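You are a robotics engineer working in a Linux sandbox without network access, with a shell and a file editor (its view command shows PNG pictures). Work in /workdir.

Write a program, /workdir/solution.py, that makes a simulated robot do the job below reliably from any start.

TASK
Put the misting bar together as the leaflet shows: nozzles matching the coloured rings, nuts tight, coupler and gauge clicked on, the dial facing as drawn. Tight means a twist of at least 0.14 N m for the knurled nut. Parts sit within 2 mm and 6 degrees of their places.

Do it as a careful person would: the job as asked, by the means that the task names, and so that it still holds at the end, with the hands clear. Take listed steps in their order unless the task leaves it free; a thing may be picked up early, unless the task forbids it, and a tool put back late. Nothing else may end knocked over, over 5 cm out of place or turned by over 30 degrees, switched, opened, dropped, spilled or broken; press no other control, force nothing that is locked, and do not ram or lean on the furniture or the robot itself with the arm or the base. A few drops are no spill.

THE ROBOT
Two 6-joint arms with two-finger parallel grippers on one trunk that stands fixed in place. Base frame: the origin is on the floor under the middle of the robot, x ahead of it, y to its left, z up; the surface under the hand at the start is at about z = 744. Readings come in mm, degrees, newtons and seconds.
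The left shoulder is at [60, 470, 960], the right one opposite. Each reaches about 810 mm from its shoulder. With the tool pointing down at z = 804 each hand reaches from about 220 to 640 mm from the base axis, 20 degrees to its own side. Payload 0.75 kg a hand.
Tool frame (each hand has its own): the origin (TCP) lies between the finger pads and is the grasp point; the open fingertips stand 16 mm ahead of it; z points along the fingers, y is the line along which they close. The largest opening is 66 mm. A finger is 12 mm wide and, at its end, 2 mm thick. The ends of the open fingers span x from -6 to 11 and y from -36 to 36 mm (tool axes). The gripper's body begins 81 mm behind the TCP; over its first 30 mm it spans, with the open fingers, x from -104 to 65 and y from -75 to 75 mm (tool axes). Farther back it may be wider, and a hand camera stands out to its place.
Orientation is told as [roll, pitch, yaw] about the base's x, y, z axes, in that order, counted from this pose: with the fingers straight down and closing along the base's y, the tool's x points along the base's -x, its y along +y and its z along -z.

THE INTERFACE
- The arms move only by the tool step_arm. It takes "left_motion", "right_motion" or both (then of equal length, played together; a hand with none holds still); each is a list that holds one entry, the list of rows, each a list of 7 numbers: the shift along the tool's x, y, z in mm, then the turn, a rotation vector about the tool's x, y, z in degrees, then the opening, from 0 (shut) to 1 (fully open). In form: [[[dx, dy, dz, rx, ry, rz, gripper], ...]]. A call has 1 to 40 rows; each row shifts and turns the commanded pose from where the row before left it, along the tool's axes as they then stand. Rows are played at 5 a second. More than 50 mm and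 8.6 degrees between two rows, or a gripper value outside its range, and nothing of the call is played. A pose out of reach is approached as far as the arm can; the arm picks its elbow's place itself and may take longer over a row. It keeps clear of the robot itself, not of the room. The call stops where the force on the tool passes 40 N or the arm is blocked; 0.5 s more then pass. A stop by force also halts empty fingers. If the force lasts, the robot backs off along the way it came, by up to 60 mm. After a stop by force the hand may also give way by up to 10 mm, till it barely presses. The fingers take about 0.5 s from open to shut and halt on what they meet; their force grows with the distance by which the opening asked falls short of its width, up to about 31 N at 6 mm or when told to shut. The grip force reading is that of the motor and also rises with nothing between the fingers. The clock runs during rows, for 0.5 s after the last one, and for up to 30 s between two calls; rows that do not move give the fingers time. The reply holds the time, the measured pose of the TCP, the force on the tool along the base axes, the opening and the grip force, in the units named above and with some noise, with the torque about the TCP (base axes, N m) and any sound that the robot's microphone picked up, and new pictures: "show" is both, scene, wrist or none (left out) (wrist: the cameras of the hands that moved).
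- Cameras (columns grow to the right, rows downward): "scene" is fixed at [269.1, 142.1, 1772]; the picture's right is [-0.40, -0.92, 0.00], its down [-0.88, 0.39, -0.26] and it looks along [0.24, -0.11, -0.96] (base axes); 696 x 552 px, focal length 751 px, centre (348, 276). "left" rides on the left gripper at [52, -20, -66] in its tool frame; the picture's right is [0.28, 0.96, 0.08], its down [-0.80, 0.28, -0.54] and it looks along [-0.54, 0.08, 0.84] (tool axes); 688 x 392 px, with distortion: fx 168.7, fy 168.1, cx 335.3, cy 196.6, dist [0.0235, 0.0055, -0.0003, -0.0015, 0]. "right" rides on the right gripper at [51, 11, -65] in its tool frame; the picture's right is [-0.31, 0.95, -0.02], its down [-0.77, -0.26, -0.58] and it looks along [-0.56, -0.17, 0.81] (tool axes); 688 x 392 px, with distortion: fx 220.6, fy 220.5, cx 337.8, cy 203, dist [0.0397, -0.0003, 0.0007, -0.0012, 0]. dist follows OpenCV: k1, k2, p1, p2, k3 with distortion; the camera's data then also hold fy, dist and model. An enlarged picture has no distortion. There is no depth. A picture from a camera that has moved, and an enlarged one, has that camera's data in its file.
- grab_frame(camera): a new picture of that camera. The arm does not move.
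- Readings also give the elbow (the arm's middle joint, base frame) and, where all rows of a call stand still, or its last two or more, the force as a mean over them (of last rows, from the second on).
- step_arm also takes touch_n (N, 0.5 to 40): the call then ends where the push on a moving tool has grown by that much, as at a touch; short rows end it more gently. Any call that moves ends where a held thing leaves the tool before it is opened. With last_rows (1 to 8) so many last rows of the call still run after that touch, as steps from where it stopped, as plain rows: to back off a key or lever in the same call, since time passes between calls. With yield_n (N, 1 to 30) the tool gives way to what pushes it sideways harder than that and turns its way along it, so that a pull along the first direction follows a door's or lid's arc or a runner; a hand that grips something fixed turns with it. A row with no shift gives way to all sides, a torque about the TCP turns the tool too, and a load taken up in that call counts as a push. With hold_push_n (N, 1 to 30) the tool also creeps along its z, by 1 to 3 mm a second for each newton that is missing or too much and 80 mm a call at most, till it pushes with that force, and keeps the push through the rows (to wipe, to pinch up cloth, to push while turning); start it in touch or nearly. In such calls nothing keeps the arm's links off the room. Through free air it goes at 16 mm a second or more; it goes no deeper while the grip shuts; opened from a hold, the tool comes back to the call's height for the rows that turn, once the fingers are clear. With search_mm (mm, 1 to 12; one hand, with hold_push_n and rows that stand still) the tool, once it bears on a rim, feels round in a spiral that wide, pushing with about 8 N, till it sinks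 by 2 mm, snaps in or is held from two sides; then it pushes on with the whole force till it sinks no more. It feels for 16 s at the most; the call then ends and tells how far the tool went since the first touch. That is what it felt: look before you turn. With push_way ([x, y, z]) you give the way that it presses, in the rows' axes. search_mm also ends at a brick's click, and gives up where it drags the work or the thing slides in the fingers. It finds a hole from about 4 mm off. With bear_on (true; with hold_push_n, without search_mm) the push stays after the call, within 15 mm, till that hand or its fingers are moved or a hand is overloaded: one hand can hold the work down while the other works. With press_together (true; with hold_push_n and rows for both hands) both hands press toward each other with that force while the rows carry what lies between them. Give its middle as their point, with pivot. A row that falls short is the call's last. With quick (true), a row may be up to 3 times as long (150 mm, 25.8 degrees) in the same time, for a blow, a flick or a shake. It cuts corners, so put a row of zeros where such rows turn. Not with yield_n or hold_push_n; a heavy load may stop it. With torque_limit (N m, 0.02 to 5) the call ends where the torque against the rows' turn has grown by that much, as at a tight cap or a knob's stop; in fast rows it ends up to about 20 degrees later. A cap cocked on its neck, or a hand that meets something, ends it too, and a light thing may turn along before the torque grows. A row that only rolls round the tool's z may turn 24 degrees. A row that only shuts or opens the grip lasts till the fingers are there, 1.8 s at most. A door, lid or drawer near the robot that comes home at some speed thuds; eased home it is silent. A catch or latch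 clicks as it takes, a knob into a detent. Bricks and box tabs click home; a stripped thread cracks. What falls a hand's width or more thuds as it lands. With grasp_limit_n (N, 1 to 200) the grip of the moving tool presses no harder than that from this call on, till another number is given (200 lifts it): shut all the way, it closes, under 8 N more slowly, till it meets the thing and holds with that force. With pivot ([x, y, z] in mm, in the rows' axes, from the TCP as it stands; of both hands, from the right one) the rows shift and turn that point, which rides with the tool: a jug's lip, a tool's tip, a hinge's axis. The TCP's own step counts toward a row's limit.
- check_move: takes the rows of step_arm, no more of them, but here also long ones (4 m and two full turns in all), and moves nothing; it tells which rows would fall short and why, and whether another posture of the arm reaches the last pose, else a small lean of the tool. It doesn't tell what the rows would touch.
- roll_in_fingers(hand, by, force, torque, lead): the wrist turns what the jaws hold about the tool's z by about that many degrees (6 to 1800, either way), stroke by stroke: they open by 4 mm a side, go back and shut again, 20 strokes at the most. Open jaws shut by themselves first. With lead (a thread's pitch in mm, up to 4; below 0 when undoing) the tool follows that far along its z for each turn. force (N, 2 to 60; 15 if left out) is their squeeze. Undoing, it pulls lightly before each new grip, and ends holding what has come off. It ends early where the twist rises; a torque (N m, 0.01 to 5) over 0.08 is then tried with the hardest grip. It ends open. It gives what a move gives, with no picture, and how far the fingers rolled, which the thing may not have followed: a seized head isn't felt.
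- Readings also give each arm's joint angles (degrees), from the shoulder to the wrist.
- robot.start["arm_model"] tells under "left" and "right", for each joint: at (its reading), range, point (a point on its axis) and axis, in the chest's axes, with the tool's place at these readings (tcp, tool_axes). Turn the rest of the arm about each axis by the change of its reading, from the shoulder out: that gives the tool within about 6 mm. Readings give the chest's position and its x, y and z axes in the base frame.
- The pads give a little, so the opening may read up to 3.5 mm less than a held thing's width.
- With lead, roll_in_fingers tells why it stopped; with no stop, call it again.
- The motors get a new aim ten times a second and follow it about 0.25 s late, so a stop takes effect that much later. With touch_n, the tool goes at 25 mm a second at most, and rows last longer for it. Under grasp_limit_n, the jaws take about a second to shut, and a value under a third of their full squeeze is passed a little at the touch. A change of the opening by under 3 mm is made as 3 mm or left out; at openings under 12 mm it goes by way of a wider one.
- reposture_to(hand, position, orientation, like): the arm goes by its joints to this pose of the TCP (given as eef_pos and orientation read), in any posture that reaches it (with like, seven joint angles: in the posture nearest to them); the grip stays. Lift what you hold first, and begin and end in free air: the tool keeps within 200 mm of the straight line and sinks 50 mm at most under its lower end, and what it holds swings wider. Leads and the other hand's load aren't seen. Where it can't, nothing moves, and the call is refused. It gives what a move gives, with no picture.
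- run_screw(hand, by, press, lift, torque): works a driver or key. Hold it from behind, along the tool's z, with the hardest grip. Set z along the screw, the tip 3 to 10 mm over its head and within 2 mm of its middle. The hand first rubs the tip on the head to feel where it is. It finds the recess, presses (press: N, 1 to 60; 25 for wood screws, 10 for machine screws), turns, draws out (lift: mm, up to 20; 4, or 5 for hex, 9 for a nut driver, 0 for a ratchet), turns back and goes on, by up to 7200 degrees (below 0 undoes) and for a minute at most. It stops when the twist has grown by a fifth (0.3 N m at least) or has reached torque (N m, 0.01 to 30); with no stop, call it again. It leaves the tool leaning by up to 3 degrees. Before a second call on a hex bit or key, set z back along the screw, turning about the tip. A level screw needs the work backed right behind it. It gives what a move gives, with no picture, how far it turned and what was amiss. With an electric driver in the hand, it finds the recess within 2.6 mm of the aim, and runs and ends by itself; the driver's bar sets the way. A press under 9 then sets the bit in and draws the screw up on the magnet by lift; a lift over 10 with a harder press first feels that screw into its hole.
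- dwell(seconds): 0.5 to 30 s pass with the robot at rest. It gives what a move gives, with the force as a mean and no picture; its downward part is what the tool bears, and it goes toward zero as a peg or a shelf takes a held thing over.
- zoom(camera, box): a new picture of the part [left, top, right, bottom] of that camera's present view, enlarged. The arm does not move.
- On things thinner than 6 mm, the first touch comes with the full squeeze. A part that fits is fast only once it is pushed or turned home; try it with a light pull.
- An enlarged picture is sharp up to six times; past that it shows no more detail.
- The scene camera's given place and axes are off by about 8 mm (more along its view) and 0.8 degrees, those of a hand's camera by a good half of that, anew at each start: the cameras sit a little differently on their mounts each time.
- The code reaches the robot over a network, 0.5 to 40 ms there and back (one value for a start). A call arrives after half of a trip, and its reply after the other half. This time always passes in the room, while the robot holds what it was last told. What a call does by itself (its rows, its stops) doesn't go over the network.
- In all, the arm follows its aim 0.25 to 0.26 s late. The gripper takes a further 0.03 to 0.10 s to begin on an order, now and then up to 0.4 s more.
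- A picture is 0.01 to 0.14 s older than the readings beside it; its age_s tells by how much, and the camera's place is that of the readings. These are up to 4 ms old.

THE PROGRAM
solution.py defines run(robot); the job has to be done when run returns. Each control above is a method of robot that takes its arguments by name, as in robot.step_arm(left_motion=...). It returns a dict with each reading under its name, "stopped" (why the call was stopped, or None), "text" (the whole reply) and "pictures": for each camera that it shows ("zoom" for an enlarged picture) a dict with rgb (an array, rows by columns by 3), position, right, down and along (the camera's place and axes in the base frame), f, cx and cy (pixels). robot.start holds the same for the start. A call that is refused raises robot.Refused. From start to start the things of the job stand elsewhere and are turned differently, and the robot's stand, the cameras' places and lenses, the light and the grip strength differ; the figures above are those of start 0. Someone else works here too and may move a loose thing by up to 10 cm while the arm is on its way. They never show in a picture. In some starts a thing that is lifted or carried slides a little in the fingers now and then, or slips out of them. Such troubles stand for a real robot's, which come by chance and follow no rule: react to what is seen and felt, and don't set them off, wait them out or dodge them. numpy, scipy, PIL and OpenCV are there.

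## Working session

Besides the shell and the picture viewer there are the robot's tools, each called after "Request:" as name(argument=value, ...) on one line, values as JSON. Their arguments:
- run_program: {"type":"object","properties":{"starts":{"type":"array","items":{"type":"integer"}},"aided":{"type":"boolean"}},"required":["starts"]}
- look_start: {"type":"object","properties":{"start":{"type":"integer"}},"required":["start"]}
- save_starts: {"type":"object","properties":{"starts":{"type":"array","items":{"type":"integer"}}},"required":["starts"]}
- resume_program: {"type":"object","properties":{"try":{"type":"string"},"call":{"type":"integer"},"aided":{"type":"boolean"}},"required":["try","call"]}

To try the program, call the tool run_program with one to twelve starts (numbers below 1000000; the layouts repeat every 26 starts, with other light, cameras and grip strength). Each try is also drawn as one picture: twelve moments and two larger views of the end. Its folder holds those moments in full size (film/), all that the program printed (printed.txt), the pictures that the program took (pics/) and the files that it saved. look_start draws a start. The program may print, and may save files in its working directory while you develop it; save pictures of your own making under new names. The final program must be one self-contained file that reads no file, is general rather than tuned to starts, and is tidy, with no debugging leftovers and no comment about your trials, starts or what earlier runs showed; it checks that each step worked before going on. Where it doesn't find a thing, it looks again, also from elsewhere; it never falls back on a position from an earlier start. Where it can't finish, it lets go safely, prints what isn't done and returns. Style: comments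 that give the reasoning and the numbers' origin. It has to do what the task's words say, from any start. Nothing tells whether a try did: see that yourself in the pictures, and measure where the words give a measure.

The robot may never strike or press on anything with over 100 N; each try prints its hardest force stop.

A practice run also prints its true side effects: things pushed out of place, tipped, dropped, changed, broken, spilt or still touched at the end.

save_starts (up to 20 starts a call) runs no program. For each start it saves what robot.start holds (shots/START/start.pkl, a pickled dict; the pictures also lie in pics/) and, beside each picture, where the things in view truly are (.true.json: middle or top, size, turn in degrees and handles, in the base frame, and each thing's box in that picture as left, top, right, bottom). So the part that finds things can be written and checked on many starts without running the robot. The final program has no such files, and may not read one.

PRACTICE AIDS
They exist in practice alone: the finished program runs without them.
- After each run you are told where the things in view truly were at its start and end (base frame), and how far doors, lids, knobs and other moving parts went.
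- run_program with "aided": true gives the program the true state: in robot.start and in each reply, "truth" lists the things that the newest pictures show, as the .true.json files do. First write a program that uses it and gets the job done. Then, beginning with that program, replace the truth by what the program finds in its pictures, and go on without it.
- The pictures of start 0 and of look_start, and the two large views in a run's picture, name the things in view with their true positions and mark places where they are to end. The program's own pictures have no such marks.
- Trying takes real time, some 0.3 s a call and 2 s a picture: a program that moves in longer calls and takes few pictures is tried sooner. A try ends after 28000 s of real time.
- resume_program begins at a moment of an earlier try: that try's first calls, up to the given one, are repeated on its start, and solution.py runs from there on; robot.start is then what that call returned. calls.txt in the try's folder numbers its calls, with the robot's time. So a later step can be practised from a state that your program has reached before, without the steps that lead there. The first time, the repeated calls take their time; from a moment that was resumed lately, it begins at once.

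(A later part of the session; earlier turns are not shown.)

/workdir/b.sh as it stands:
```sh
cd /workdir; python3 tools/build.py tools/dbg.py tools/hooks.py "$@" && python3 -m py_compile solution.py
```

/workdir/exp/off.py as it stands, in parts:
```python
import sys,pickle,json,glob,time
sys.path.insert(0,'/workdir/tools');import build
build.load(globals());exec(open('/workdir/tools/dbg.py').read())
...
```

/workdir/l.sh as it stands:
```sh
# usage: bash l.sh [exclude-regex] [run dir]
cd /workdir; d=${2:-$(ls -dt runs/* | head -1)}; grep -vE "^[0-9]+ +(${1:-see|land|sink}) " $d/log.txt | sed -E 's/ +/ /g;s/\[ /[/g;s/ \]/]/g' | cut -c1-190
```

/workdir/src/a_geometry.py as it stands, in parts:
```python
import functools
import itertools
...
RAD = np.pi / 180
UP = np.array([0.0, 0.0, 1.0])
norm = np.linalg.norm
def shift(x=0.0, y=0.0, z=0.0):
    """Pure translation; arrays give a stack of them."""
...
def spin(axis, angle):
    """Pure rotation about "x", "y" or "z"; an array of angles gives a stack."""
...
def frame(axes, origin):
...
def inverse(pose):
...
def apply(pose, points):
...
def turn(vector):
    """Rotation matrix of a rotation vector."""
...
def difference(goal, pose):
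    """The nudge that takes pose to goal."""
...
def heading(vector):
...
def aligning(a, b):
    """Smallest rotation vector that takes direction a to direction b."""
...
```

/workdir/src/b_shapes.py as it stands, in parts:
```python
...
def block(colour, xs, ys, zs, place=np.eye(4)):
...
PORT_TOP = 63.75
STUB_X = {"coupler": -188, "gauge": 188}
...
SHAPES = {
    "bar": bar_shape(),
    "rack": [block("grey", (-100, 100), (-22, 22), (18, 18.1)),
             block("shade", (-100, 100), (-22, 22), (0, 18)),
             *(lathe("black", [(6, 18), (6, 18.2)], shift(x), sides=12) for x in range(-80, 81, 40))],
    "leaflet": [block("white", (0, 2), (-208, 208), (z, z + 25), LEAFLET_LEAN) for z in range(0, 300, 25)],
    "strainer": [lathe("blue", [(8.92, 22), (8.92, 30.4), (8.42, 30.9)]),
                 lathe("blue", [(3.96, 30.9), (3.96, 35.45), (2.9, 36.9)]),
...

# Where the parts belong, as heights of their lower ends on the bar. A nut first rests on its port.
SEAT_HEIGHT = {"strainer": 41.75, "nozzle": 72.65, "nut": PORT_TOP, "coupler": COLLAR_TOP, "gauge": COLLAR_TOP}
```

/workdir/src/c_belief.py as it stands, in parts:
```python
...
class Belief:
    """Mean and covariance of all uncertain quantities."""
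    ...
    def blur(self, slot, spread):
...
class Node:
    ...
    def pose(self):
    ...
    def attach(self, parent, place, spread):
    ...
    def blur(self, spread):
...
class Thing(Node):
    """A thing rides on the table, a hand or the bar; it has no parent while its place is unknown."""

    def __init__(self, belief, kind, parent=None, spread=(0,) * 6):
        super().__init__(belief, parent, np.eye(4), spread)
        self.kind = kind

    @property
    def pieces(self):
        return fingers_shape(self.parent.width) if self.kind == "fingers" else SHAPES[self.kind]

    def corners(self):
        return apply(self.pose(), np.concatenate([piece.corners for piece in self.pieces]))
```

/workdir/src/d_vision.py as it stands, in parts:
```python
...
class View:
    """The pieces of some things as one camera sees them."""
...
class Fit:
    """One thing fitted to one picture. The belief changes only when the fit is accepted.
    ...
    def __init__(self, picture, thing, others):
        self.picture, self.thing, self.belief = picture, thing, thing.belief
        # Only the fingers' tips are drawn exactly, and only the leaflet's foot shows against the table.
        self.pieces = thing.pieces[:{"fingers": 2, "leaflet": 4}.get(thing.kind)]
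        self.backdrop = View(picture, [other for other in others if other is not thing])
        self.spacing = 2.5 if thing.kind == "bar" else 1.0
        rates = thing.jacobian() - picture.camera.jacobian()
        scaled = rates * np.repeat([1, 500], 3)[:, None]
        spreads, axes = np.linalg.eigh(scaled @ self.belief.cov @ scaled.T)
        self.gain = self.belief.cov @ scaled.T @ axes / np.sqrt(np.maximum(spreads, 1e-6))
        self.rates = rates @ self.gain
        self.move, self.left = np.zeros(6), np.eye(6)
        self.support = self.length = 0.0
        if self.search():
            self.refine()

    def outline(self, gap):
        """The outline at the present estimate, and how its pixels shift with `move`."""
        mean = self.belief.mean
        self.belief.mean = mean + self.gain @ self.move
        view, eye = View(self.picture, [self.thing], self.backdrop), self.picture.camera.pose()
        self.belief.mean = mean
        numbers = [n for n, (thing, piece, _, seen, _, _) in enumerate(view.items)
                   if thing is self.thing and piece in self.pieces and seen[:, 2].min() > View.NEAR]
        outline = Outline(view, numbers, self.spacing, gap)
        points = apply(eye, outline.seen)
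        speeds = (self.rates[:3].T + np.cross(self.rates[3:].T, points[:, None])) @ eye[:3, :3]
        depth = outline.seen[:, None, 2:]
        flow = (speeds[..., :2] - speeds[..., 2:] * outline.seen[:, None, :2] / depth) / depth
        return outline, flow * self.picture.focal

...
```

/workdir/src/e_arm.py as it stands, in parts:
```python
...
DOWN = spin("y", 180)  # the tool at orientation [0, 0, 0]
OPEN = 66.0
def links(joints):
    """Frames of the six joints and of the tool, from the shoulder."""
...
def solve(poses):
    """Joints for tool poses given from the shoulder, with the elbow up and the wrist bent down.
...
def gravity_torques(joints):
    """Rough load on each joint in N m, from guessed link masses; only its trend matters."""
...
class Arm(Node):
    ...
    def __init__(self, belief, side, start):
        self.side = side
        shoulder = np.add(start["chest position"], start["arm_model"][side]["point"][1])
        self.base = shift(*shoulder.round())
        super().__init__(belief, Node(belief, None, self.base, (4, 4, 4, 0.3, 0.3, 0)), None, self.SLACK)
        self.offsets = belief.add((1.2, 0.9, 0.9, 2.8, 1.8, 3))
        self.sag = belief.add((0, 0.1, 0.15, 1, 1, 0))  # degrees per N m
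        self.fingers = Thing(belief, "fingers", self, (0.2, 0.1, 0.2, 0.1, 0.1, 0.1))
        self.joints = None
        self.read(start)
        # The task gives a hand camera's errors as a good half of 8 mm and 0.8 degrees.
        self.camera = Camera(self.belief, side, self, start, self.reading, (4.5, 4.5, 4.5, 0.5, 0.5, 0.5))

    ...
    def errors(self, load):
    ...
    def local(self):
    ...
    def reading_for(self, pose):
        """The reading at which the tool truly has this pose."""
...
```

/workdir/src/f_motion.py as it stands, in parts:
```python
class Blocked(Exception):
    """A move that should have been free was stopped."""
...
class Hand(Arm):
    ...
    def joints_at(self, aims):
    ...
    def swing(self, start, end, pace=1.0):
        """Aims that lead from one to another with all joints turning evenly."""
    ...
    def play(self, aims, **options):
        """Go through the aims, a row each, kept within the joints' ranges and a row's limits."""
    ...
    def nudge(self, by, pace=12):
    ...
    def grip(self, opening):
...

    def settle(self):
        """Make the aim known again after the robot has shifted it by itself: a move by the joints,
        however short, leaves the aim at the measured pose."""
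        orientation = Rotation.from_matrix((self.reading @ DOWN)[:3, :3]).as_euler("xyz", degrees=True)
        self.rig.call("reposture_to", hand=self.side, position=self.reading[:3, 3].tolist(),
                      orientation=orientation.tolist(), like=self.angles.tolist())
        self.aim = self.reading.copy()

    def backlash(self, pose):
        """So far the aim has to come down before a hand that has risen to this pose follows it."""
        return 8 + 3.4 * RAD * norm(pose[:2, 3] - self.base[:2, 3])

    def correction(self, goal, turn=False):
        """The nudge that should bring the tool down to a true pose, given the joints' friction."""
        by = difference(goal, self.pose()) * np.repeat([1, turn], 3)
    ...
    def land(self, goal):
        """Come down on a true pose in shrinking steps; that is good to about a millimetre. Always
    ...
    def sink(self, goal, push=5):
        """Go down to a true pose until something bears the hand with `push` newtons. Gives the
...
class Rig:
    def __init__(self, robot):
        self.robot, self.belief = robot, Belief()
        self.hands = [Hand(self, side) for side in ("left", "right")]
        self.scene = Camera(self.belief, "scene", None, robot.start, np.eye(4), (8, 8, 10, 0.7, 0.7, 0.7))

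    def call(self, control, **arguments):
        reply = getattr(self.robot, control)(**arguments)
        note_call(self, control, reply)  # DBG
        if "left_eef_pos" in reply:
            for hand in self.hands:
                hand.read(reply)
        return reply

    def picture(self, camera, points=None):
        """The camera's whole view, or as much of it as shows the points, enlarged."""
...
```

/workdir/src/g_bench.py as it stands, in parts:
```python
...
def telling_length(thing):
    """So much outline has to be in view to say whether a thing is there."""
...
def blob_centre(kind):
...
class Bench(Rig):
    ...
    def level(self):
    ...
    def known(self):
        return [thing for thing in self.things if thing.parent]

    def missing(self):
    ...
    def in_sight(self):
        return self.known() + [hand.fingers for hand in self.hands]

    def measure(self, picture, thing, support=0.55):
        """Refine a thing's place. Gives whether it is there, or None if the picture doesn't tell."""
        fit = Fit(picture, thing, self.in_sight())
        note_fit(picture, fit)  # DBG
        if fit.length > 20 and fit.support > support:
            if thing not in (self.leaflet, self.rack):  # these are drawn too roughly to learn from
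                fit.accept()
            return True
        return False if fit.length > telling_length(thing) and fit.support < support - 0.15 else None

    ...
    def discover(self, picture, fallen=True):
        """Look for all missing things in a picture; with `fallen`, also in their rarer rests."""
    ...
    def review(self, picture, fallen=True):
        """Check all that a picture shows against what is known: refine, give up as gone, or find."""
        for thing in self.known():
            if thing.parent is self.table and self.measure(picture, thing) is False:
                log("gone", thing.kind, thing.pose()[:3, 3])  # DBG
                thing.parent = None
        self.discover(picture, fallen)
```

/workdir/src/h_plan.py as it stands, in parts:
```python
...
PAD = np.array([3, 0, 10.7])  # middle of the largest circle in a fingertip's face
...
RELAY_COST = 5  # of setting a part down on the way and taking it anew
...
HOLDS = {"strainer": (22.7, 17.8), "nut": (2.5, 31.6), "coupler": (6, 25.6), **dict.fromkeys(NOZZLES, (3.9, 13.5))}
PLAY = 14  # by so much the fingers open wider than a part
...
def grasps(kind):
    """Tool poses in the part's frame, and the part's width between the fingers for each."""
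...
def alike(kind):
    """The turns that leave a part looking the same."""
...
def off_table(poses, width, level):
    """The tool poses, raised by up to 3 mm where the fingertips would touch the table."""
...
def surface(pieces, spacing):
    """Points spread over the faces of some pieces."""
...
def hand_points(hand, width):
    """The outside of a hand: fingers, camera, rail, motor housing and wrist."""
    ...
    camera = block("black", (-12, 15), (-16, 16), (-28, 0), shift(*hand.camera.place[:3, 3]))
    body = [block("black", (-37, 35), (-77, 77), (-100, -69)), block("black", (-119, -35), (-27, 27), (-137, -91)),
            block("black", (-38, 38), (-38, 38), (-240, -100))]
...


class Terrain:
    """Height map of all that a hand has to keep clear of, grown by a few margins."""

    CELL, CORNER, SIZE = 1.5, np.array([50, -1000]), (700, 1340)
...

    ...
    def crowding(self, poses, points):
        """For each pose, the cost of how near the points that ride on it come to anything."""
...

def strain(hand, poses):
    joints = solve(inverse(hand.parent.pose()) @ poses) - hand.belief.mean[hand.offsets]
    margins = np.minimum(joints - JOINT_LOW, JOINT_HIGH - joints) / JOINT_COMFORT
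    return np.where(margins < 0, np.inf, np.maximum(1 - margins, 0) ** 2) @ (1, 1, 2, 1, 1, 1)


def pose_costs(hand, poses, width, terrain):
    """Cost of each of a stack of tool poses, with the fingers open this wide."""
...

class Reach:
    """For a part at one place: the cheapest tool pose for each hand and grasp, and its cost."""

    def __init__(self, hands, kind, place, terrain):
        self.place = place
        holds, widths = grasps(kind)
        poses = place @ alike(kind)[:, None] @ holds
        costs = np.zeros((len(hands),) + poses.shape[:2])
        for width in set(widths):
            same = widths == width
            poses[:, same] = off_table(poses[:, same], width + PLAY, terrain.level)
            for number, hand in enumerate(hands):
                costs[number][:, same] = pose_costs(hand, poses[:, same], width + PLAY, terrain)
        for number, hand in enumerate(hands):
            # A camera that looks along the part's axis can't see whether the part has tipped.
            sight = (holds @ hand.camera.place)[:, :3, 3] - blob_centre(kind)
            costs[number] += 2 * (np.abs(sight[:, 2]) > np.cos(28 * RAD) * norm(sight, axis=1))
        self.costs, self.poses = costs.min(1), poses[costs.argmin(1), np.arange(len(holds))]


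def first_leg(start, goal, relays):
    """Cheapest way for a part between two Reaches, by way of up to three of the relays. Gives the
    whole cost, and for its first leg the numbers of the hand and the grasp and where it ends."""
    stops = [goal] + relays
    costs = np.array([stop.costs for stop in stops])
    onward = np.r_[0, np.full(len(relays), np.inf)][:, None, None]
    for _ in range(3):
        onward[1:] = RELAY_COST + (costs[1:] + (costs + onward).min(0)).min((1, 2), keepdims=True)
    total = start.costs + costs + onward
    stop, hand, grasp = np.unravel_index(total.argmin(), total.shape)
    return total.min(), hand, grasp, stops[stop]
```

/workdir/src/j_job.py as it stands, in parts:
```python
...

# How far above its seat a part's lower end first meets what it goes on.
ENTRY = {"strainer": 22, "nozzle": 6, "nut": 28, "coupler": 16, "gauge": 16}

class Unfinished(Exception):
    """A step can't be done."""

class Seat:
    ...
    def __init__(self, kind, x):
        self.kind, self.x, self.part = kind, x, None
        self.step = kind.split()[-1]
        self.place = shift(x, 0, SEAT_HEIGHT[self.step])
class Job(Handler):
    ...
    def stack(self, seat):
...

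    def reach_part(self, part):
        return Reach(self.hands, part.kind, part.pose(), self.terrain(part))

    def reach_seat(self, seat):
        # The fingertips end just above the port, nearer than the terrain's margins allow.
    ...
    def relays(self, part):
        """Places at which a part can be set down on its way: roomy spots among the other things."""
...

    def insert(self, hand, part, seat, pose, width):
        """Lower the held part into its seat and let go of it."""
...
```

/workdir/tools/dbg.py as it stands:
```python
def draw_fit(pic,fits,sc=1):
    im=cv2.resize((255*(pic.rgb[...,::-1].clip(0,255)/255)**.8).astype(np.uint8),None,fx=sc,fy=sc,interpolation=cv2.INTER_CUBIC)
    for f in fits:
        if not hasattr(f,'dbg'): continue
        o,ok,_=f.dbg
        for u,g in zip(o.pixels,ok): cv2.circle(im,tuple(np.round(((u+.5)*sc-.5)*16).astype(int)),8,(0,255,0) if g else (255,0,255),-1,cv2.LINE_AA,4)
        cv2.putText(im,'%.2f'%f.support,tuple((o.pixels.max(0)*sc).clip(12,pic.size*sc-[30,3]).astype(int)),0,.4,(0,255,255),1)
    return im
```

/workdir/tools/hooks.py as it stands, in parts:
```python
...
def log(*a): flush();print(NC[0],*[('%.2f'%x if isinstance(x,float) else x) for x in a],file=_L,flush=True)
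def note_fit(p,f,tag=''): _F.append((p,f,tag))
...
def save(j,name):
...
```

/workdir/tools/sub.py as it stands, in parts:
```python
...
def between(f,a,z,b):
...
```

View /workdir/v/a.png

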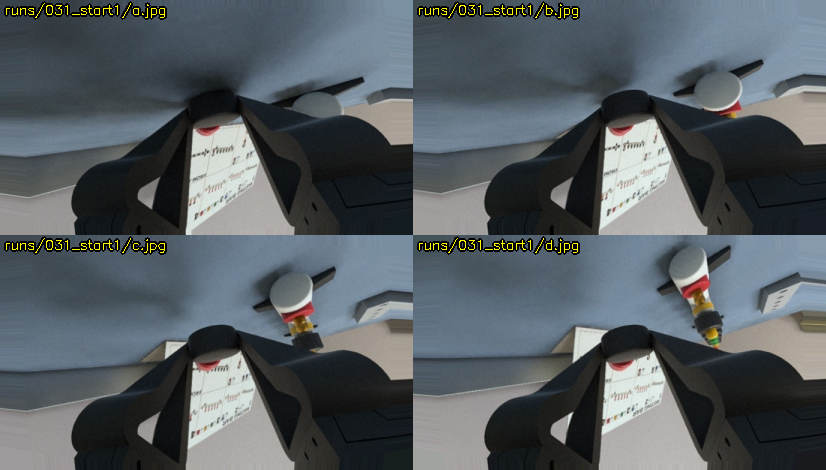

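```bash
cd /workdir
python3 - <<'EOF'
import sys;sys.path.insert(0,'tools');from sub import *
# belief / shapes / vision
sub('c','''    @property
    def pieces(self):''','''    @property
    def known(self):
        return self.parent.known if isinstance(self.parent, Thing) else self.parent is not None

    @property
    def pieces(self):''')
sub('b','''    "strainer": [lathe''','''    # A gripper's rail, motor housing and wrist, in the tool frame.
    "gripper": [block("black", (-37, 35), (-77, 77), (-100, -69)),
                block("black", (-119, -35), (-27, 27), (-137, -91)),
                block("black", (-38, 38), (-38, 38), (-240, -100))],
    "strainer": [lathe''')
between('b','# Where the parts belong',None,'''# Where the parts belong, as heights of their lower ends on the bar. A nut first rests on its port;
# three turns take it down onto the nozzle's flange.
SEAT_HEIGHT = {"strainer": 41.75, "nozzle": 72.65, "nut": PORT_TOP, "coupler": 46.3, "gauge": 46.3}
NUT_HOME = 57.2
''')
between('h','    body = [block(','\n\nclass Terrain','''    return np.r_[surface(fingers[:2], 7), surface(fingers[2:] + [camera], 13), surface(SHAPES["gripper"], 22)]
''')
sub('e','''        self.joints = None
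''','''        self.body = Thing(belief, "gripper", self)
        self.joints = None
''')
sub('d','''        self.backdrop = View(picture, [other for other in others if other is not thing])
''','''        self.moving = [thing] + [other for other in others if other.parent is thing]
        self.backdrop = View(picture, [other for other in others if other not in self.moving])
''')
sub('d',"View(self.picture, [self.thing], self.backdrop)","View(self.picture, self.moving, self.backdrop)")
# motion
between('f','    def settle(','    def backlash(','''    def settle(self):
        """Make the aim known after the robot has shifted it by itself: a move by the joints, even
        to where the hand already is, sets the aim outright."""
        self.aim = self.reading.copy()
        orientation = Rotation.from_matrix((self.aim @ DOWN)[:3, :3]).as_euler("xyz", degrees=True)
        with contextlib.suppress(Blocked):
            self.rig.call("reposture_to", hand=self.side, position=self.aim[:3, 3].tolist(),
                          orientation=orientation.tolist(), like=self.angles.tolist())

    def press(self, aims, push, **options):
        """Go through the aims while bearing straight down with `push` newtons."""
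        self.play(aims, hold_push_n=push, push_way=(-self.pose()[2, :3]).tolist(), **options)

''')
sub('a','import functools','import contextlib\nimport functools')
sub('f','''        reply = getattr(self.robot, control)(**arguments)
''','''        try:
            reply = getattr(self.robot, control)(**arguments)
        except self.robot.Refused as refusal:
            log("REFUSED", refusal)  # DBG
            raise Blocked(refusal) from refusal
        self.clicks += any(line.startswith("heard") and ("snap" in line or "click" in line)
                           for line in reply["text"].splitlines())
''')
sub('f','''        self.robot, self.belief = robot, Belief()
''','''        self.robot, self.belief = robot, Belief()
        self.clicks = 0  # how many have been heard
''')
# bench
sub('g',"self.things if thing.parent]","self.things if thing.known]")
sub('g',"[hand.fingers for hand in self.hands]","[thing for hand in self.hands for thing in (hand.fingers, hand.body)]")
between('g','    def measure(','        note_fit(picture, fit)','''    def measure(self, picture, thing, support=0.55, slide=None):
        """Refine a thing's place. Gives whether it is there, or None if the picture doesn't tell.
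        The thing is taken to have moved by about `slide` if that fits clearly better."""
        fit = Fit(picture, thing, self.in_sight())
        if slide and fit.support < 0.88:
            unblurred = self.belief.cov.copy()
            thing.blur(slide)
            moved = Fit(picture, thing, self.in_sight())
            if moved.support > max(fit.support + 0.12, support) and moved.length > telling_length(thing) / 2:
                log("slid", thing.kind, fit.support, moved.support, difference(moved.place(), thing.local()))  # DBG
                fit = moved
            else:
                self.belief.cov = unblurred
''')
sub('g','''            if thing.parent is self.table and self.measure(picture, thing) is False:''','''            slide = (8, 8, 0, 0, 0, 4) if thing is self.bar else None
            if thing.parent is self.table and self.measure(picture, thing, slide=slide) is False:''')
EOF
cat > src/i_handling.py <<'EOF'
# ----------------------------------------------------------------------------------------------
# Handling: going somewhere, looking round, taking a part and putting it down.
# ----------------------------------------------------------------------------------------------

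HOVER = 40  # height from which a hand looks before it goes down
SLIDE = (2.5, 0.2, 2.5, 1, 7, 1)  # how a part can shift between the flat pads, in the tool's axes


def round_about(point, radius):
    return point + radius * np.r_[np.eye(3), -np.eye(3)]


class Handler(Bench):
    def held_by(self, hand):
        return [part for part in self.parts if part.parent is hand]

    def terrain(self, *without):
        """The obstacles, leaving out the given things and whatever a hand holds."""
        return Terrain(self.level(), [t for t in self.known() if t not in without and t.parent not in self.hands])

    def travel(self, hand, goal, park_other=True):
        """Go up, across and down to a true pose, no higher than the things on the way ask for. The
        last stretch always leads down, to take up the backlash."""
        if park_other:
            self.park(self.hands[hand is self.hands[0]])
        terrain, end = self.terrain(), hand.reading_for(goal)
        held = [apply(part.local(), surface(part.pieces, 6)) for part in self.held_by(hand)]
        points = np.concatenate([hand_points(hand, round(max(hand.width, hand.opening), -1))] + held)
        to_true = inverse(end) @ goal
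        sag = shift(z=-max(hand.backlash(end), hand.backlash(hand.aim)))
        for top in max(hand.reading[2, 3], end[2, 3] + hand.backlash(end)) + np.arange(0, 260, 15):
            rise, fall = (shift(z=max(top - pose[2, 3], 0)) @ pose for pose in (hand.aim, end))
            if not terrain.crowding(sag @ hand.swing(rise, fall, 0.25) @ to_true, points).any():
                break
        hand.play(line(hand.aim, difference(rise, hand.aim), 20) + hand.swing(rise, fall)
                  + line(fall, difference(end, fall), 20))

    def park(self, hand):
        """Draw a hand back to above its own side of the table."""
        place = hand.base @ shift(200, 0, 90) @ DOWN
        if norm(hand.pose()[:3, 3] - place[:3, 3]) > 40:
            self.travel(hand, place, park_other=False)

    def look(self, hand):
        picture = self.picture(hand.camera)
        self.review(picture)
        return picture

    def look_down_on(self, hand, point, height, bearing=0, fallen=True):
        """Review the table from above a point, with the camera facing about this way from the arm."""
        point = np.r_[point[:2], self.level()]
        turns = np.arange(-90, 91, 15)
        facing = spin("z", heading(point - hand.base[:3, 3]) + turns)[:, None]
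        poses = shift(*point) @ facing @ spin("y", np.arange(-50, 21, 10)) @ DOWN @ shift(z=-height)
        costs = pose_costs(hand, shift(z=-30) @ poses, OPEN, self.terrain()) + ((turns[:, None] - bearing) / 45) ** 2
        costs += strain(hand, poses) + np.where(self.leaflet.known or poses[..., 0, 3] < 480, 0, np.inf)
        if np.isfinite(costs.min()):
            hand.opening = 0 if self.held_by(hand) else OPEN
            self.travel(hand, poses.reshape(-1, 4, 4)[costs.argmin()])
            self.review(self.picture(hand.camera), fallen)

    def scan(self, fallen=True):
        """Look for missing things with the scene camera, at need in enlarged parts."""
        patches = [round_about((x, y, self.level()), 230) for x in (380, 640) for y in (0, -380, 380)]
        for points in [None] + patches:
            if self.missing():
                for hand in self.hands:
                    self.park(hand)
                self.discover(self.picture(self.scene, points), fallen)

    def survey(self):
        """First look round. Several views with each hand also tell how its arm truly stands."""
        for hand in self.hands:
            hand.settle()
        self.scan(fallen=False)
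        for hand in self.hands:
            side = np.sign(hand.base[1, 3])
            middle = self.bar.pose()[1, 3] if self.bar.known else 0
            for x, y, bearing in ((400, np.clip(middle * side + 60, 60, 300), 50), (330, 150, -40), (450, 330, 0)):
                self.look_down_on(hand, (x, y * side), 200, bearing * side, fallen=False)
            for opening in (40, OPEN):
                hand.grip(opening)
                tips = apply(hand.pose(), [(0, -45, 16), (0, 45, 16), (0, 0, -20), (10, 0, 30)])
                self.measure(self.picture(hand.camera, tips), hand.fingers)

    def search(self, wanted):
        """Look from more and more places until the wanted things are found."""
        def lacking():
            return not all(thing.known for thing in wanted)

        if lacking():
            self.scan()
        for y, x in itertools.product((150, -150, 450, -450), (340, 600)):
            for hand in sorted(self.hands, key=lambda h: abs(h.base[1, 3] - y)):
                if lacking():
                    self.look_down_on(hand, (x, y), 190)

    def close_up(self, hand, part):
        """A picture of a part. A nut is enlarged less, or its shiny knurl would fray the outline."""
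        return self.picture(hand.camera, round_about(part.corners().mean(0), 50 if part.kind in ("nut", "gauge") else 35))

    def lift(self, hand):
        hand.nudge(UP * (25 + hand.backlash(hand.aim)))

    def let_go(self, hand):
        hand.grip(hand.width + 1 + PLAY)
        self.lift(hand)

    def take(self, hand, part, pose, width):
        """Take a part with the planned tool pose. Gives False if the plan has to be made anew."""
        planned = part.pose()
        hand.opening = width + PLAY
        self.travel(hand, shift(z=HOVER) @ pose)
        picture = self.look(hand)
        if part.parent is self.table and Fit(picture, part, self.in_sight()).support < 0.75:
            part.parent = None  # from afar it may have been taken to rest in the wrong way
            self.discover(picture)
        if not part.known or norm(difference(part.pose(), planned)) > 12:
            return False
        hand.land(off_table(part.pose() @ inverse(planned) @ pose, hand.opening, self.level()))
        hand.grip(0)
        log("took", part.kind, hand.width, width)  # DBG
        if not -5 < hand.width - width < 2:  # the pads give by up to 3.5 mm
            hand.grip(width + PLAY)
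            self.lift(hand)
            self.look(hand)
            return False
        held = inverse(hand.pose()) @ part.pose()
        centre = apply(held @ inverse(planned) @ pose, PAD)
        part.attach(hand, shift(y=-centre[1]) @ held, (0.8, 0.4, 0.8, 1.5, 2, 1.5))
        self.lift(hand)
        return True

    def aim_held(self, hand, part, place):
        """Measure how the part sits in the fingers; gives the tool pose that brings it to a place.
        A round part may have any heading there."""
        self.measure(self.close_up(hand, part), part, slide=SLIDE)
        now = part.pose()
        if part.kind != "gauge":
            place = frame(turn(aligning(now[:3, 2], place[:3, 2])) @ now[:3, :3], place[:3, 3])
        return place @ inverse(part.local())

    def set_down(self, hand, part, pose, place):
        """Put the held part on the table."""
        self.travel(hand, shift(z=HOVER) @ pose)
        self.look(hand)
        goal = off_table(self.aim_held(hand, part, place), hand.width, self.level())
        hand.land(shift(z=6) @ goal)
        hand.sink(goal)
        x, y, _ = part.pose()[:3, 3] - place[:3, 3]
        lies = place[2, 2] < 0.9
        part.attach(self.table, shift(x, y, -self.level()) @ place, (2, 2, 0.5 * lies, 2 * lies, 2 * lies, 5))
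        self.let_go(hand)
        self.look(hand)

    def recover(self):
        """After a stop: note a part that has gone from the fingers, and get the hands free."""
        for hand in self.hands:
            for part in self.held_by(hand):
                hand.grip(0)
                if hand.width < 5:
                    part.parent = None
            if not self.held_by(hand) and hand.opening == 0:
                hand.grip(hand.width + PLAY)
            with contextlib.suppress(Blocked):
                if hand.pose()[2, 3] < self.level() + 150:
                    self.lift(hand)
            hand.settle()
EOF
python3 - <<'EOF'
import sys;sys.path.insert(0,'/workdir/tools');from sub import *
between('h','class Reach:','def first_leg','''class Reach:
    """For a part at one place: the cheapest tool pose for each hand and grasp, and its cost."""

    def __init__(self, hands, kind, place, terrain):
        self.place = place
        holds, widths = grasps(kind)
        poses = place @ alike(kind)[:, None] @ holds
        costs = np.zeros((len(hands),) + poses.shape[:2])
        for width in set(widths):
            same = widths == width
            poses[:, same] = off_table(poses[:, same], width + PLAY, terrain.level)
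            for number, hand in enumerate(hands):
                costs[number][:, same] = pose_costs(hand, poses[:, same], width + PLAY, terrain)
        for number, hand in enumerate(hands):
            # A camera that looks along the part's axis can't see whether the part has tipped.
            sight = (holds @ hand.camera.place)[:, :3, 3] - blob_centre(kind)
            costs[number] += 2 * (np.abs(sight[:, 2]) > np.cos(24 * RAD) * norm(sight, axis=1))
        self.costs, self.poses = costs.min(1), poses[costs.argmin(1), np.arange(len(holds))]


def holding_costs(hands, part):
    """A Reach's costs for a held part: only the hand and the grasp that it is in are to be had."""
    holds, widths = grasps(part.kind)
    hold = inverse(part.local())
    rows = slice(0 if part.kind == "gauge" else 2, 3)
    misfit = norm((holds - hold)[:, rows] * (1, 1, 1, 0.01), axis=(1, 2)) + np.abs(widths - part.parent.width)
    costs = np.full((len(hands), len(holds)), np.inf)
    costs[hands.index(part.parent), misfit.argmin()] = 0
    return costs


''')
sub('h','''"""Cheapest way for a part between two Reaches, by way of up to three of the relays. Gives the
    whole cost, and for its first leg the numbers of the hand and the grasp and where it ends."""''','''"""Cheapest way for a part, given the costs of taking it, by up to three relays to the goal. Gives
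    the whole cost, and for its first leg the numbers of the hand and the grasp and where it ends."""''')
sub('h',"def first_leg(start, goal","def first_leg(taking, goal");sub('h',"total = start.costs +","total = taking +")
open('/workdir/src/h_plan.py','a').write('''

def best_stroke(hands, place, terrain):
    """The hand, and its poses in a nut's frame, for a long clockwise turn of the nut. A leaning tool
    has to swing round the nut, which its reach allows for about a third of a turn."""
    holds, widths = grasps("nut")
    strokes = spin("z", np.arange(720, 0, -5))[:, None] @ holds
    best = 0, None, None
    for hand in hands:
        possible = np.isfinite(pose_costs(hand, place @ strokes, widths[0] + PLAY, terrain))
        elbows = joints_for(hand, place @ strokes)[..., 2]
        lengths = np.zeros(len(holds), int)
        for last in range(len(strokes)):
            # Where a stroke begins the hand has to land, which goes badly with a straight elbow.
            lengths = (lengths + 1) * (possible[last] & (elbows[last] > np.where(lengths, 38, 50)))
            merits = lengths * -holds[:, 2, 2] ** 3 * (lengths > 3)
            grasp = merits.argmax()
            if merits[grasp] > best[0]:
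                best = merits[grasp], hand, strokes[last + 1 - lengths[grasp]:last + 1, grasp]
    return best[1:]
''')
sub('h','''def strain(hand, poses):
    joints = solve(inverse(hand.parent.pose()) @ poses) - hand.belief.mean[hand.offsets]
''','''def joints_for(hand, poses):
    """About what the motors read at these true poses, taking the sag of a stretched arm."""
    return solve(inverse(hand.parent.pose()) @ poses) - hand.errors(gravity_torques((0, 50, 60, 0, 45, 0)))


def strain(hand, poses):
    joints = joints_for(hand, poses)
''')
between('j','    def reach_part(','    def reach_seat(','')
between('j','    def insert(',None,'''    def plan(self, seats):
        """Pair parts with seats; for the easiest pair that can be served, give the next leg."""
        held = [part for hand in self.hands for part in self.held_by(hand)]
        parts = held or [part for part in self.spare(seats) if part.known]
        starts = [None if held else Reach(self.hands, part.kind, part.pose(), self.terrain(part)) for part in parts]
        taking = [start.costs if start else holding_costs(self.hands, part) for start, part in zip(starts, parts)]
        goals = [self.reach_seat(seat) for seat in seats]
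        costs = np.array([[min((first + goal.costs).min(), first.min() + goal.costs.min() + RELAY_COST, 50)
                           + 1000 * (part.kind != seat.kind) for seat, goal in zip(seats, goals)]
                          for part, first in zip(parts, taking)]).reshape(len(parts), len(seats))
        for p, s in sorted(zip(*linear_sum_assignment(costs)), key=lambda pair: costs[pair]):
            cost, hand, grasp, stop = first_leg(taking[p], goals[s], [])
            if cost > costs[p, s] + 1 and np.isfinite(taking[p].min() + goals[s].costs.min()):
                cost, hand, grasp, stop = first_leg(taking[p], goals[s], self.relays(parts[p]))
            if np.isfinite(cost):
                log("LEG", parts[p].kind, parts[p].pose()[:2, 3], self.hands[hand].side, "cost %.1f" % cost, "to", seats[s].x if stop is goals[s] else stop.place[:3, 3], "lean", np.degrees(np.arccos(-np.array([starts[p].poses[hand, grasp, 2, 2] if starts[p] else 0, stop.poses[hand, grasp, 2, 2]]).clip(-1, 1))))  # DBG
                return Leg(self.hands[hand], parts[p], grasps(parts[p].kind)[1][grasp],
                           None if held else starts[p].poses[hand, grasp], stop.poses[hand, grasp],
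                           stop.place, seats[s] if stop is goals[s] else None)
        raise Unfinished(f"no {seats[0].kind} was found that could be brought to the bar")

    def click_on(self, hand, clicks):
        """Press harder and harder until one more click is heard. Push fits take up to about 25 N."""
        for push in (12, 18, 24, 30, 30):
            if self.clicks == clicks:
                hand.press([hand.aim] * 6, push)
                log("press", push, hand.force)  # DBG
        return self.clicks > clicks

    def insert(self, hand, part, pose, seat):
        """Lower the held part into its seat and let go of it. If it doesn't go in, it stays held."""
        entry, enough = ENTRY[seat.step]
        self.travel(hand, shift(z=entry + 30) @ pose)
        self.look(hand)
        if not self.bar.known:
            return
        goal = self.aim_held(hand, part, self.bar.pose() @ seat.place)
        if norm(difference(goal, pose)) > 20:
            log("far from plan", difference(goal, pose))  # DBG
            return
        clicks = self.clicks
        hand.land(shift(z=entry + 6) @ goal)
        left = hand.sink(goal)
        log("inserted", seat.kind, seat.x, left)  # DBG
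        self.bar.blur(JOSTLE)
        if left > enough:
            self.lift(hand)
            return
        fast = seat.step not in STUB_X or self.click_on(hand, clicks)
        part.attach(self.bar, seat.place, (0.6, 0.6, 0.5, 1.5, 1.5, 3 * (part.kind == "gauge")))
        self.let_go(hand)
        if seat.step in STUB_X:
            hand.settle()
        if self.inspect(hand, part, seat) and fast:
            seat.part = part

    def inspect(self, hand, part, seat):
        """Whether a part that was just let go sits in its seat. If it isn't seen there, it counts
        as gone only if it turns up elsewhere, since the hand felt it go in."""
        self.look(hand)
        seen = self.bar.known and self.measure(self.close_up(hand, part), part, slide=(2, 2, 6, 8, 8, 10))
        miss = difference(part.local(), seat.place)
        log("seated", seen, miss)  # DBG
        if seen:
            return norm(miss[:3]) < 3 and norm(miss[3:5]) < 8
        part.parent = None
        self.scan()
        if part.known:
            return False
        part.attach(self.bar, seat.place, (0.6, 0.6, 0.5, 1.5, 1.5, 0))
        return True

    def bring(self, seats):
        """Get a part one leg nearer to one of these empty seats."""
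        self.search([self.bar] + self.spare(seats))
        if not self.bar.known:
            raise Unfinished("the bar wasn't found")
        leg = self.plan(seats)
        if leg.start is None or self.take(leg.hand, leg.part, leg.start, leg.width):
            if leg.seat:
                self.insert(leg.hand, leg.part, leg.end, leg.seat)
            else:
                self.set_down(leg.hand, leg.part, leg.end, leg.place)

    def screw(self, seat):
        """Give a nut one stroke. It is tight once it is seen to be down and resists the turn."""
        self.search([self.bar])
        nut = seat.part

        def place():
            return self.bar.pose() @ shift(seat.x, 0, nut.local()[2, 3])

        hand, stroke = best_stroke(self.hands, place(), self.terrain(*self.stack(seat)))
        if not hand or not self.bar.known:
            raise Unfinished("a nut can't be reached for turning")
        planned, width = place(), HOLDS["nut"][1]
        hand.opening = width + PLAY
        self.travel(hand, shift(z=HOVER) @ planned @ stroke[0])
        picture = self.look(hand)
        if not self.bar.known or norm(difference(place(), planned)) > 12:
            return
        self.measure(picture, nut)
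        height = nut.local()[2, 3]
        log("stroke", seat.x, hand.side, 5 * len(stroke) - 5, "nut", height, "bar", self.bar.pose()[:2, 3], heading(self.bar.pose()[:3, 0]))  # DBG
        hand.land(place() @ stroke[0])
        hand.grip(0)
        if abs(hand.width - width) < 4:
            turned, stiff = self.twist(hand, place() @ stroke)
            nut.attach(self.bar, shift(seat.x, 0, height - PITCH * turned / 360), (0.3, 0.3, 0.8, 0.5, 0.5, 0))
            seat.tight = stiff and nut.local()[2, 3] < NUT_HOME + 1.2 and self.nip_up(hand)
            self.bar.blur(JOSTLE)
        self.let_go(hand)
        hand.settle()

    def twist(self, hand, poses):
        """Turn a nut through these true tool poses. Gives how far it went, and whether it then
        resisted. The light push starts the thread and keeps the bar from being lifted."""
        joints = np.array([hand.joints_at(hand.reading_for(pose)) for pose in poses])
        aims = hand.base @ links(joints + hand.joints_at(hand.aim) - joints[0])[-1]
        stiff = False
        try:
            hand.press(aims[1:], 3, torque_limit=0.12)  # a free nut takes next to nothing
        except Blocked as stop:
            stiff = "torque" in str(stop)
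        return 5 * norm(joints - hand.joints, axis=1).argmin(), stiff

    def nip_up(self, hand):
        """Go on in small turns until the twist is well over the 0.14 N m that the task asks for: the
        reading includes up to 0.1 N m of friction. Much more would turn the bar on the table."""
        for step in range(6):
            pivot = shift(*apply(hand.pose(), PAD))
            hand.press([pivot @ spin("z", -4) @ inverse(pivot) @ hand.aim], 6)
            log("nip", hand.torque[2], hand.force[2])  # DBG
            if step and hand.torque[2] > 0.27:
                return True
        return False

    def undone(self, step):
        if step == "tightening":
            return [seat for seat in self.seats if seat.step == "nut" and not seat.tight]
        return [seat for seat in self.seats if seat.step == step and not seat.part]

    def do_step(self, step):
        """Work at one of the leaflet's steps until it is done. Every move begins with a new look and
        a new plan, so one that went wrong is simply followed by another."""
        tries = collections.Counter()
        while seats := self.undone(step):
            tries[len(seats)] += 1
            if tries[len(seats)] > (40 if step == "tightening" else 14):
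                raise Unfinished(f"the {step} step didn't succeed after many tries")
            try:
                if step == "tightening":
                    self.screw(seats[0])
                else:
                    self.bring(seats)
            except Blocked as stop:
                log("BLOCKED", stop)  # DBG
                self.recover()
        save(self, step)  # DBG

    def prepare(self):
        self.survey()
        self.search(self.things)
        self.table_outline = cv2.convexHull(np.array([t.pose()[:2, 3] for t in self.known()], np.float32))
        save(self, "prep")  # DBG
''')
between('j','# How far above its seat','class Unfinished','''STEPS = ("strainer", "nozzle", "nut", "tightening", "coupler", "gauge")  # the leaflet's order

# Heights over its seat at which a part first meets what it goes on, and at which it is safely on.
ENTRY = {"strainer": (22, 10), "nozzle": (6, 3), "nut": (28, 4), "coupler": (16, 6), "gauge": (16, 6)}
PITCH = 2.15  # of the nuts, from their sinking
JOSTLE = (1.5, 1.5, 0, 0, 0, 0.5)  # the loose bar moves about this much when it is worked on

# One carry of a part: the tool's poses at both ends, and the seat or the place on the table.
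Leg = collections.namedtuple("Leg", "hand part width start end place seat")


''')
sub('j',"        self.kind, self.x, self.part = kind, x, None\n","        self.kind, self.x = kind, x\n        self.part, self.tight = None, False\n")
sub('j','''    def reach_seat(''','''    def spare(self, seats):
        """The parts that are still to be fitted to these seats."""
        fitted = [seat.part for seat in self.seats]
        return [part for part in self.parts if part not in fitted and any(part.kind == seat.kind for seat in seats)]

    def reach_seat(''')
sub('a','import contextlib','import collections\nimport contextlib')
EOF
cat > exp/x3.py <<'EOF'
def run(robot):
    j=Job(robot)
    try:
        j.prepare()
        for s in STEPS: j.do_step(s)
        log('DONE')
    except Unfinished as e: log('UNFINISHED',e);print(e)
    for h in j.hands: j.park(h)
EOF
bash b.sh exp/x3.py
```

```text
(no output)
```

Request:
run_program(starts=[1,0])

```text
start 1: the program ran to its end; ended at 1861 s after 992 calls; force stops 1, the hardest at 40 N; side effects: none; picture: runs/032_start1/film.png
truly, at the start (base frame, mm): misting bar middle [521.0, 30.0, 779.0], turned -91.0 degrees; strainer middle [319.0, 237.0, 765.0], turned 176.0 degrees; red nozzle middle [607.0, 95.0, 756.0], turned 19.0 degrees; strainer middle [409.0, -73.0, 765.0], turned 21.0 degrees; yellow nozzle middle [297.0, 113.0, 756.0], turned -135.0 degrees; strainer middle [621.0, 193.0, 765.0], turned -19.0 degrees; green nozzle middle [412.0, -332.0, 756.0], turned 21.0 degrees; strainer middle [589.0, -112.0, 765.0], turned 92.0 degrees; green nozzle middle [397.0, 3.0, 756.0], turned 47.0 degrees; strainer middle [516.0, 334.0, 765.0], turned 86.0 degrees; yellow nozzle middle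 [374.0, -148.0, 756.0], turned 151.0 degrees; knurled nut middle [574.0, 346.0, 757.0], turned 176.0 degrees; knurled nut middle [608.0, -149.0, 757.0], turned 157.0 degrees; knurled nut middle [330.0, -141.0, 757.0], turned 108.0 degrees; knurled nut middle [629.0, -193.0, 757.0], turned 33.0 degrees; knurled nut middle [337.0, 17.0, 757.0], turned -113.0 degrees
truly, at the end (base frame, mm): misting bar middle [303.0, -480.0, 779.0], turned -58.0 degrees; red nozzle middle [238.0, -379.0, 829.0], turned -17.0 degrees; yellow nozzle middle [271.0, -430.0, 829.0], turned 166.0 degrees; green nozzle middle [335.0, -531.0, 829.0], turned -25.0 degrees; green nozzle middle [303.0, -480.0, 829.0], turned 20.0 degrees; yellow nozzle middle [367.0, -581.0, 829.0], turned -161.0 degrees; knurled nut middle [270.0, -430.0, 816.0], turned 159.0 degrees; knurled nut middle [367.0, -582.0, 816.0], turned -139.0 degrees; knurled nut middle [303.0, -480.0, 815.0], turned 131.0 degrees; knurled nut middle [335.0, -531.0, 816.0], turned 78.0 degrees; knurled nut middle [238.0, -379.0, 816.0], turned -137.0 degrees; hose coupler middle [202.0, -322.0, 816.0], turned -135.0 degrees; pressure gauge middle [403.0, -639.0, 827.0], turned -58.0 degrees; strainer holder middle [384.0, 181.0, 757.0], turned -91.0 degrees
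no gauge was found that could be brought to the bar

start 0: the program ran to its end; ended at 2015 s after 1026 calls; force stops 1, the hardest at 40 N; side effects: none; picture: runs/032_start0/film.png
truly, at the start (base frame, mm): misting bar middle [537.0, 41.0, 776.0], turned -95.0 degrees; strainer middle [406.0, 421.0, 762.0], turned -83.0 degrees; red nozzle middle [379.0, 61.0, 753.0], turned 150.0 degrees; strainer middle [586.0, 342.0, 762.0], turned 46.0 degrees; yellow nozzle middle [586.0, -237.0, 753.0], turned -91.0 degrees; strainer middle [613.0, 58.0, 762.0], turned 168.0 degrees; green nozzle middle [333.0, 250.0, 753.0], turned 146.0 degrees; strainer middle [321.0, 125.0, 762.0], turned -40.0 degrees; green nozzle middle [605.0, -85.0, 753.0], turned -84.0 degrees; strainer middle [420.0, 21.0, 762.0], turned 142.0 degrees; yellow nozzle middle [320.0, 54.0, 753.0], turned -11.0 degrees; knurled nut middle [312.0, -73.0, 754.0], turned 142.0 degrees; knurled nut middle [406.0, -102.0, 754.0], turned 23.0 degrees; knurled nut middle [446.0, -310.0, 754.0], turned -175.0 degrees; knurled nut middle [368.0, -250.0, 754.0], turned -49.0 degrees; knurled nut middle [485.0, 287.0, 754.0], turned 136.0 degrees
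truly, at the end (base frame, mm): misting bar middle [526.0, 376.0, 782.0], turned 54.0 degrees; red nozzle middle [493.0, 251.0, 766.0], turned 166.0 degrees; yellow nozzle middle [633.0, 446.0, 756.0], turned 26.0 degrees; green nozzle middle [563.0, 348.0, 761.0], turned -124.0 degrees; green nozzle middle [598.0, 397.0, 759.0], turned 51.0 degrees; yellow nozzle middle [528.0, 300.0, 764.0], turned 25.0 degrees; knurled nut middle [518.0, 307.0, 770.0], turned 160.0 degrees; knurled nut middle [553.0, 356.0, 767.0], turned -75.0 degrees; knurled nut middle [623.0, 454.0, 762.0], turned 60.0 degrees; knurled nut middle [588.0, 405.0, 765.0], turned 42.0 degrees; knurled nut middle [483.0, 259.0, 773.0], turned -135.0 degrees; hose coupler middle [444.0, 203.0, 775.0], turned -134.0 degrees; pressure gauge middle [610.0, -160.0, 756.0], turned 36.0 degrees; strainer holder middle [419.0, 204.0, 754.0], turned -101.0 degrees
the bar wasn't found
```

```bash
cd /workdir && bash l.sh 'see|land|sink|landed|took' runs/032_start1 | awk '/SAVED tightening/{f=1} f' | cut -c1-150 | head -50; echo; bash l.sh 'see|land|sink|landed|took' runs/032_start0 | awk '/SAVED tightening/{f=1} f' | cut -c1-150| head -30
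```

```text
848 SAVED tightening
848 LEG coupler [393.9 -258.] right cost 7.4 to [310. -10. 745.9] lean [39.5 50.]
849 TEXT step_arm stops so far: 1, the hardest at 40 N
851 TEXT step_arm stops so far: 1, the hardest at 40 N
852 TEXT step_arm stops so far: 1, the hardest at 40 N
853 TEXT step_arm stops so far: 1, the hardest at 40 N
854 TEXT step_arm stops so far: 1, the hardest at 40 N
855 TEXT step_arm stops so far: 1, the hardest at 40 N
856 TEXT step_arm stops so far: 1, the hardest at 40 N
857 TEXT step_arm stops so far: 1, the hardest at 40 N
860 TEXT step_arm stops so far: 1, the hardest at 40 N
861 TEXT step_arm stops so far: 1, the hardest at 40 N
862 TEXT step_arm stops so far: 1, the hardest at 40 N
863 TEXT step_arm stops so far: 1, the hardest at 40 N
864 TEXT step_arm stops so far: 1, the hardest at 40 N
865 TEXT step_arm stops so far: 1, the hardest at 40 N
866 TEXT step_arm stops so far: 1, the hardest at 40 N
867 LEG coupler [310.2 -10.7] left cost 0.4 to -188 lean [0. 0.]
868 TEXT step_arm stops so far: 1, the hardest at 40 N
869 TEXT step_arm stops so far: 1, the hardest at 40 N
870 TEXT step_arm stops so far: 1, the hardest at 40 N
872 TEXT step_arm stops so far: 1, the hardest at 40 N
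873 TEXT step_arm stops so far: 1, the hardest at 40 N
874 TEXT step_arm stops so far: 1, the hardest at 40 N
875 TEXT step_arm stops so far: 1, the hardest at 40 N
876 TEXT step_arm stops so far: 1, the hardest at 40 N
879 TEXT step_arm stops so far: 1, the hardest at 40 N
880 TEXT step_arm stops so far: 1, the hardest at 40 N
881 TEXT step_arm stops so far: 1, the hardest at 40 N
882 TEXT step_arm stops so far: 1, the hardest at 40 N
883 TEXT step_arm stops so far: 1, the hardest at 40 N
884 TEXT step_arm stops so far: 1, the hardest at 40 N
885 TEXT step_arm stops so far: 1, the hardest at 40 N
886 TEXT step_arm stops so far: 1, the hardest at 40 N
886 inserted coupler -188 0.73
887 TEXT step_arm stops so far: 1, the hardest at 40 N
887 press 12 [-0.4 0. 14.3]
888 TEXT step_arm stops so far: 1, the hardest at 40 N
888 press 18 [-2. 3. 19.6]
889 TEXT step_arm heard: snap | stops so far: 1, the hardest at 40 N
889 press 24 [-10.4 6.5 22.5]
890 TEXT step_arm stops so far: 1, the hardest at 40 N
891 TEXT step_arm stops so far: 1, the hardest at 40 N
892 TEXT reposture_to stops so far: 1, the hardest at 40 N
894 seated True [-0.1 0.2 -0. 0.3 -0.6 0.]
894 SAVED coupler
894 LEG gauge [569. -208.7] right cost 12.0 to [310. -10. 745.8] lean [45.5 52.8]
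895 TEXT step_arm stops so far: 1, the hardest at 40 N
896 TEXT step_arm stops so far: 1, the hardest at 40 N
898 TEXT step_arm stops so far: 1, the hardest at 40 N

913 SAVED tightening
913 LEG coupler [645.5 162.7] left cost 9.4 to [411.7 20. 756.6] lean [29.6 10.]
931 LEG coupler [410.7 21.] left cost 2.4 to -188 lean [39.8 50.]
949 inserted coupler -188 0.60
950 press 12 [-17.2 6.2 15.5]
951 press 18 [-16. 7.6 19.1]
952 press 24 [-18.2 9.4 23.9]
953 TEXT step_arm heard: snap | stops so far: 1, the hardest at 40 N | stopped in row 6 (left hand): the force on the tool passed its limit at 40 N (t
953 BLOCKED stopped in row 6 (left hand): the force on the tool passed its limit at 40 N (the readings are from after the stop); the commanded pose is
954 TEXT step_arm stops so far: 1, the hardest at 40 N
955 TEXT step_arm stops so far: 1, the hardest at 40 N
956 TEXT reposture_to stops so far: 1, the hardest at 40 N
957 TEXT reposture_to stops so far: 1, the hardest at 40 N
957 LEG coupler [534.6 260.3] left cost 1.6 to -188 lean [90. 50.]
958 TEXT step_arm stops so far: 1, the hardest at 40 N
959 gone bar [498. 77.9 743.9]
960 TEXT step_arm stops so far: 1, the hardest at 40 N
968 TEXT step_arm stops so far: 1, the hardest at 40 N
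970 TEXT step_arm stops so far: 1, the hardest at 40 N
971 TEXT step_arm stops so far: 1, the hardest at 40 N
973 TEXT step_arm stops so far: 1, the hardest at 40 N
974 TEXT step_arm stops so far: 1, the hardest at 40 N
976 TEXT step_arm stops so far: 1, the hardest at 40 N
977 TEXT step_arm stops so far: 1, the hardest at 40 N
979 TEXT step_arm stops so far: 1, the hardest at 40 N
981 TEXT step_arm stops so far: 1, the hardest at 40 N
982 TEXT step_arm heard: thud | stops so far: 1, the hardest at 40 N | stopped in row 13 (left hand): the held thing left the tool; the commanded pose
982 BLOCKED stopped in row 13 (left hand): the held thing left the tool; the commanded pose is now the measured one
983 TEXT step_arm stops so far: 1, the hardest at 40 N
984 TEXT step_arm stops so far: 1, the hardest at 40 N
```

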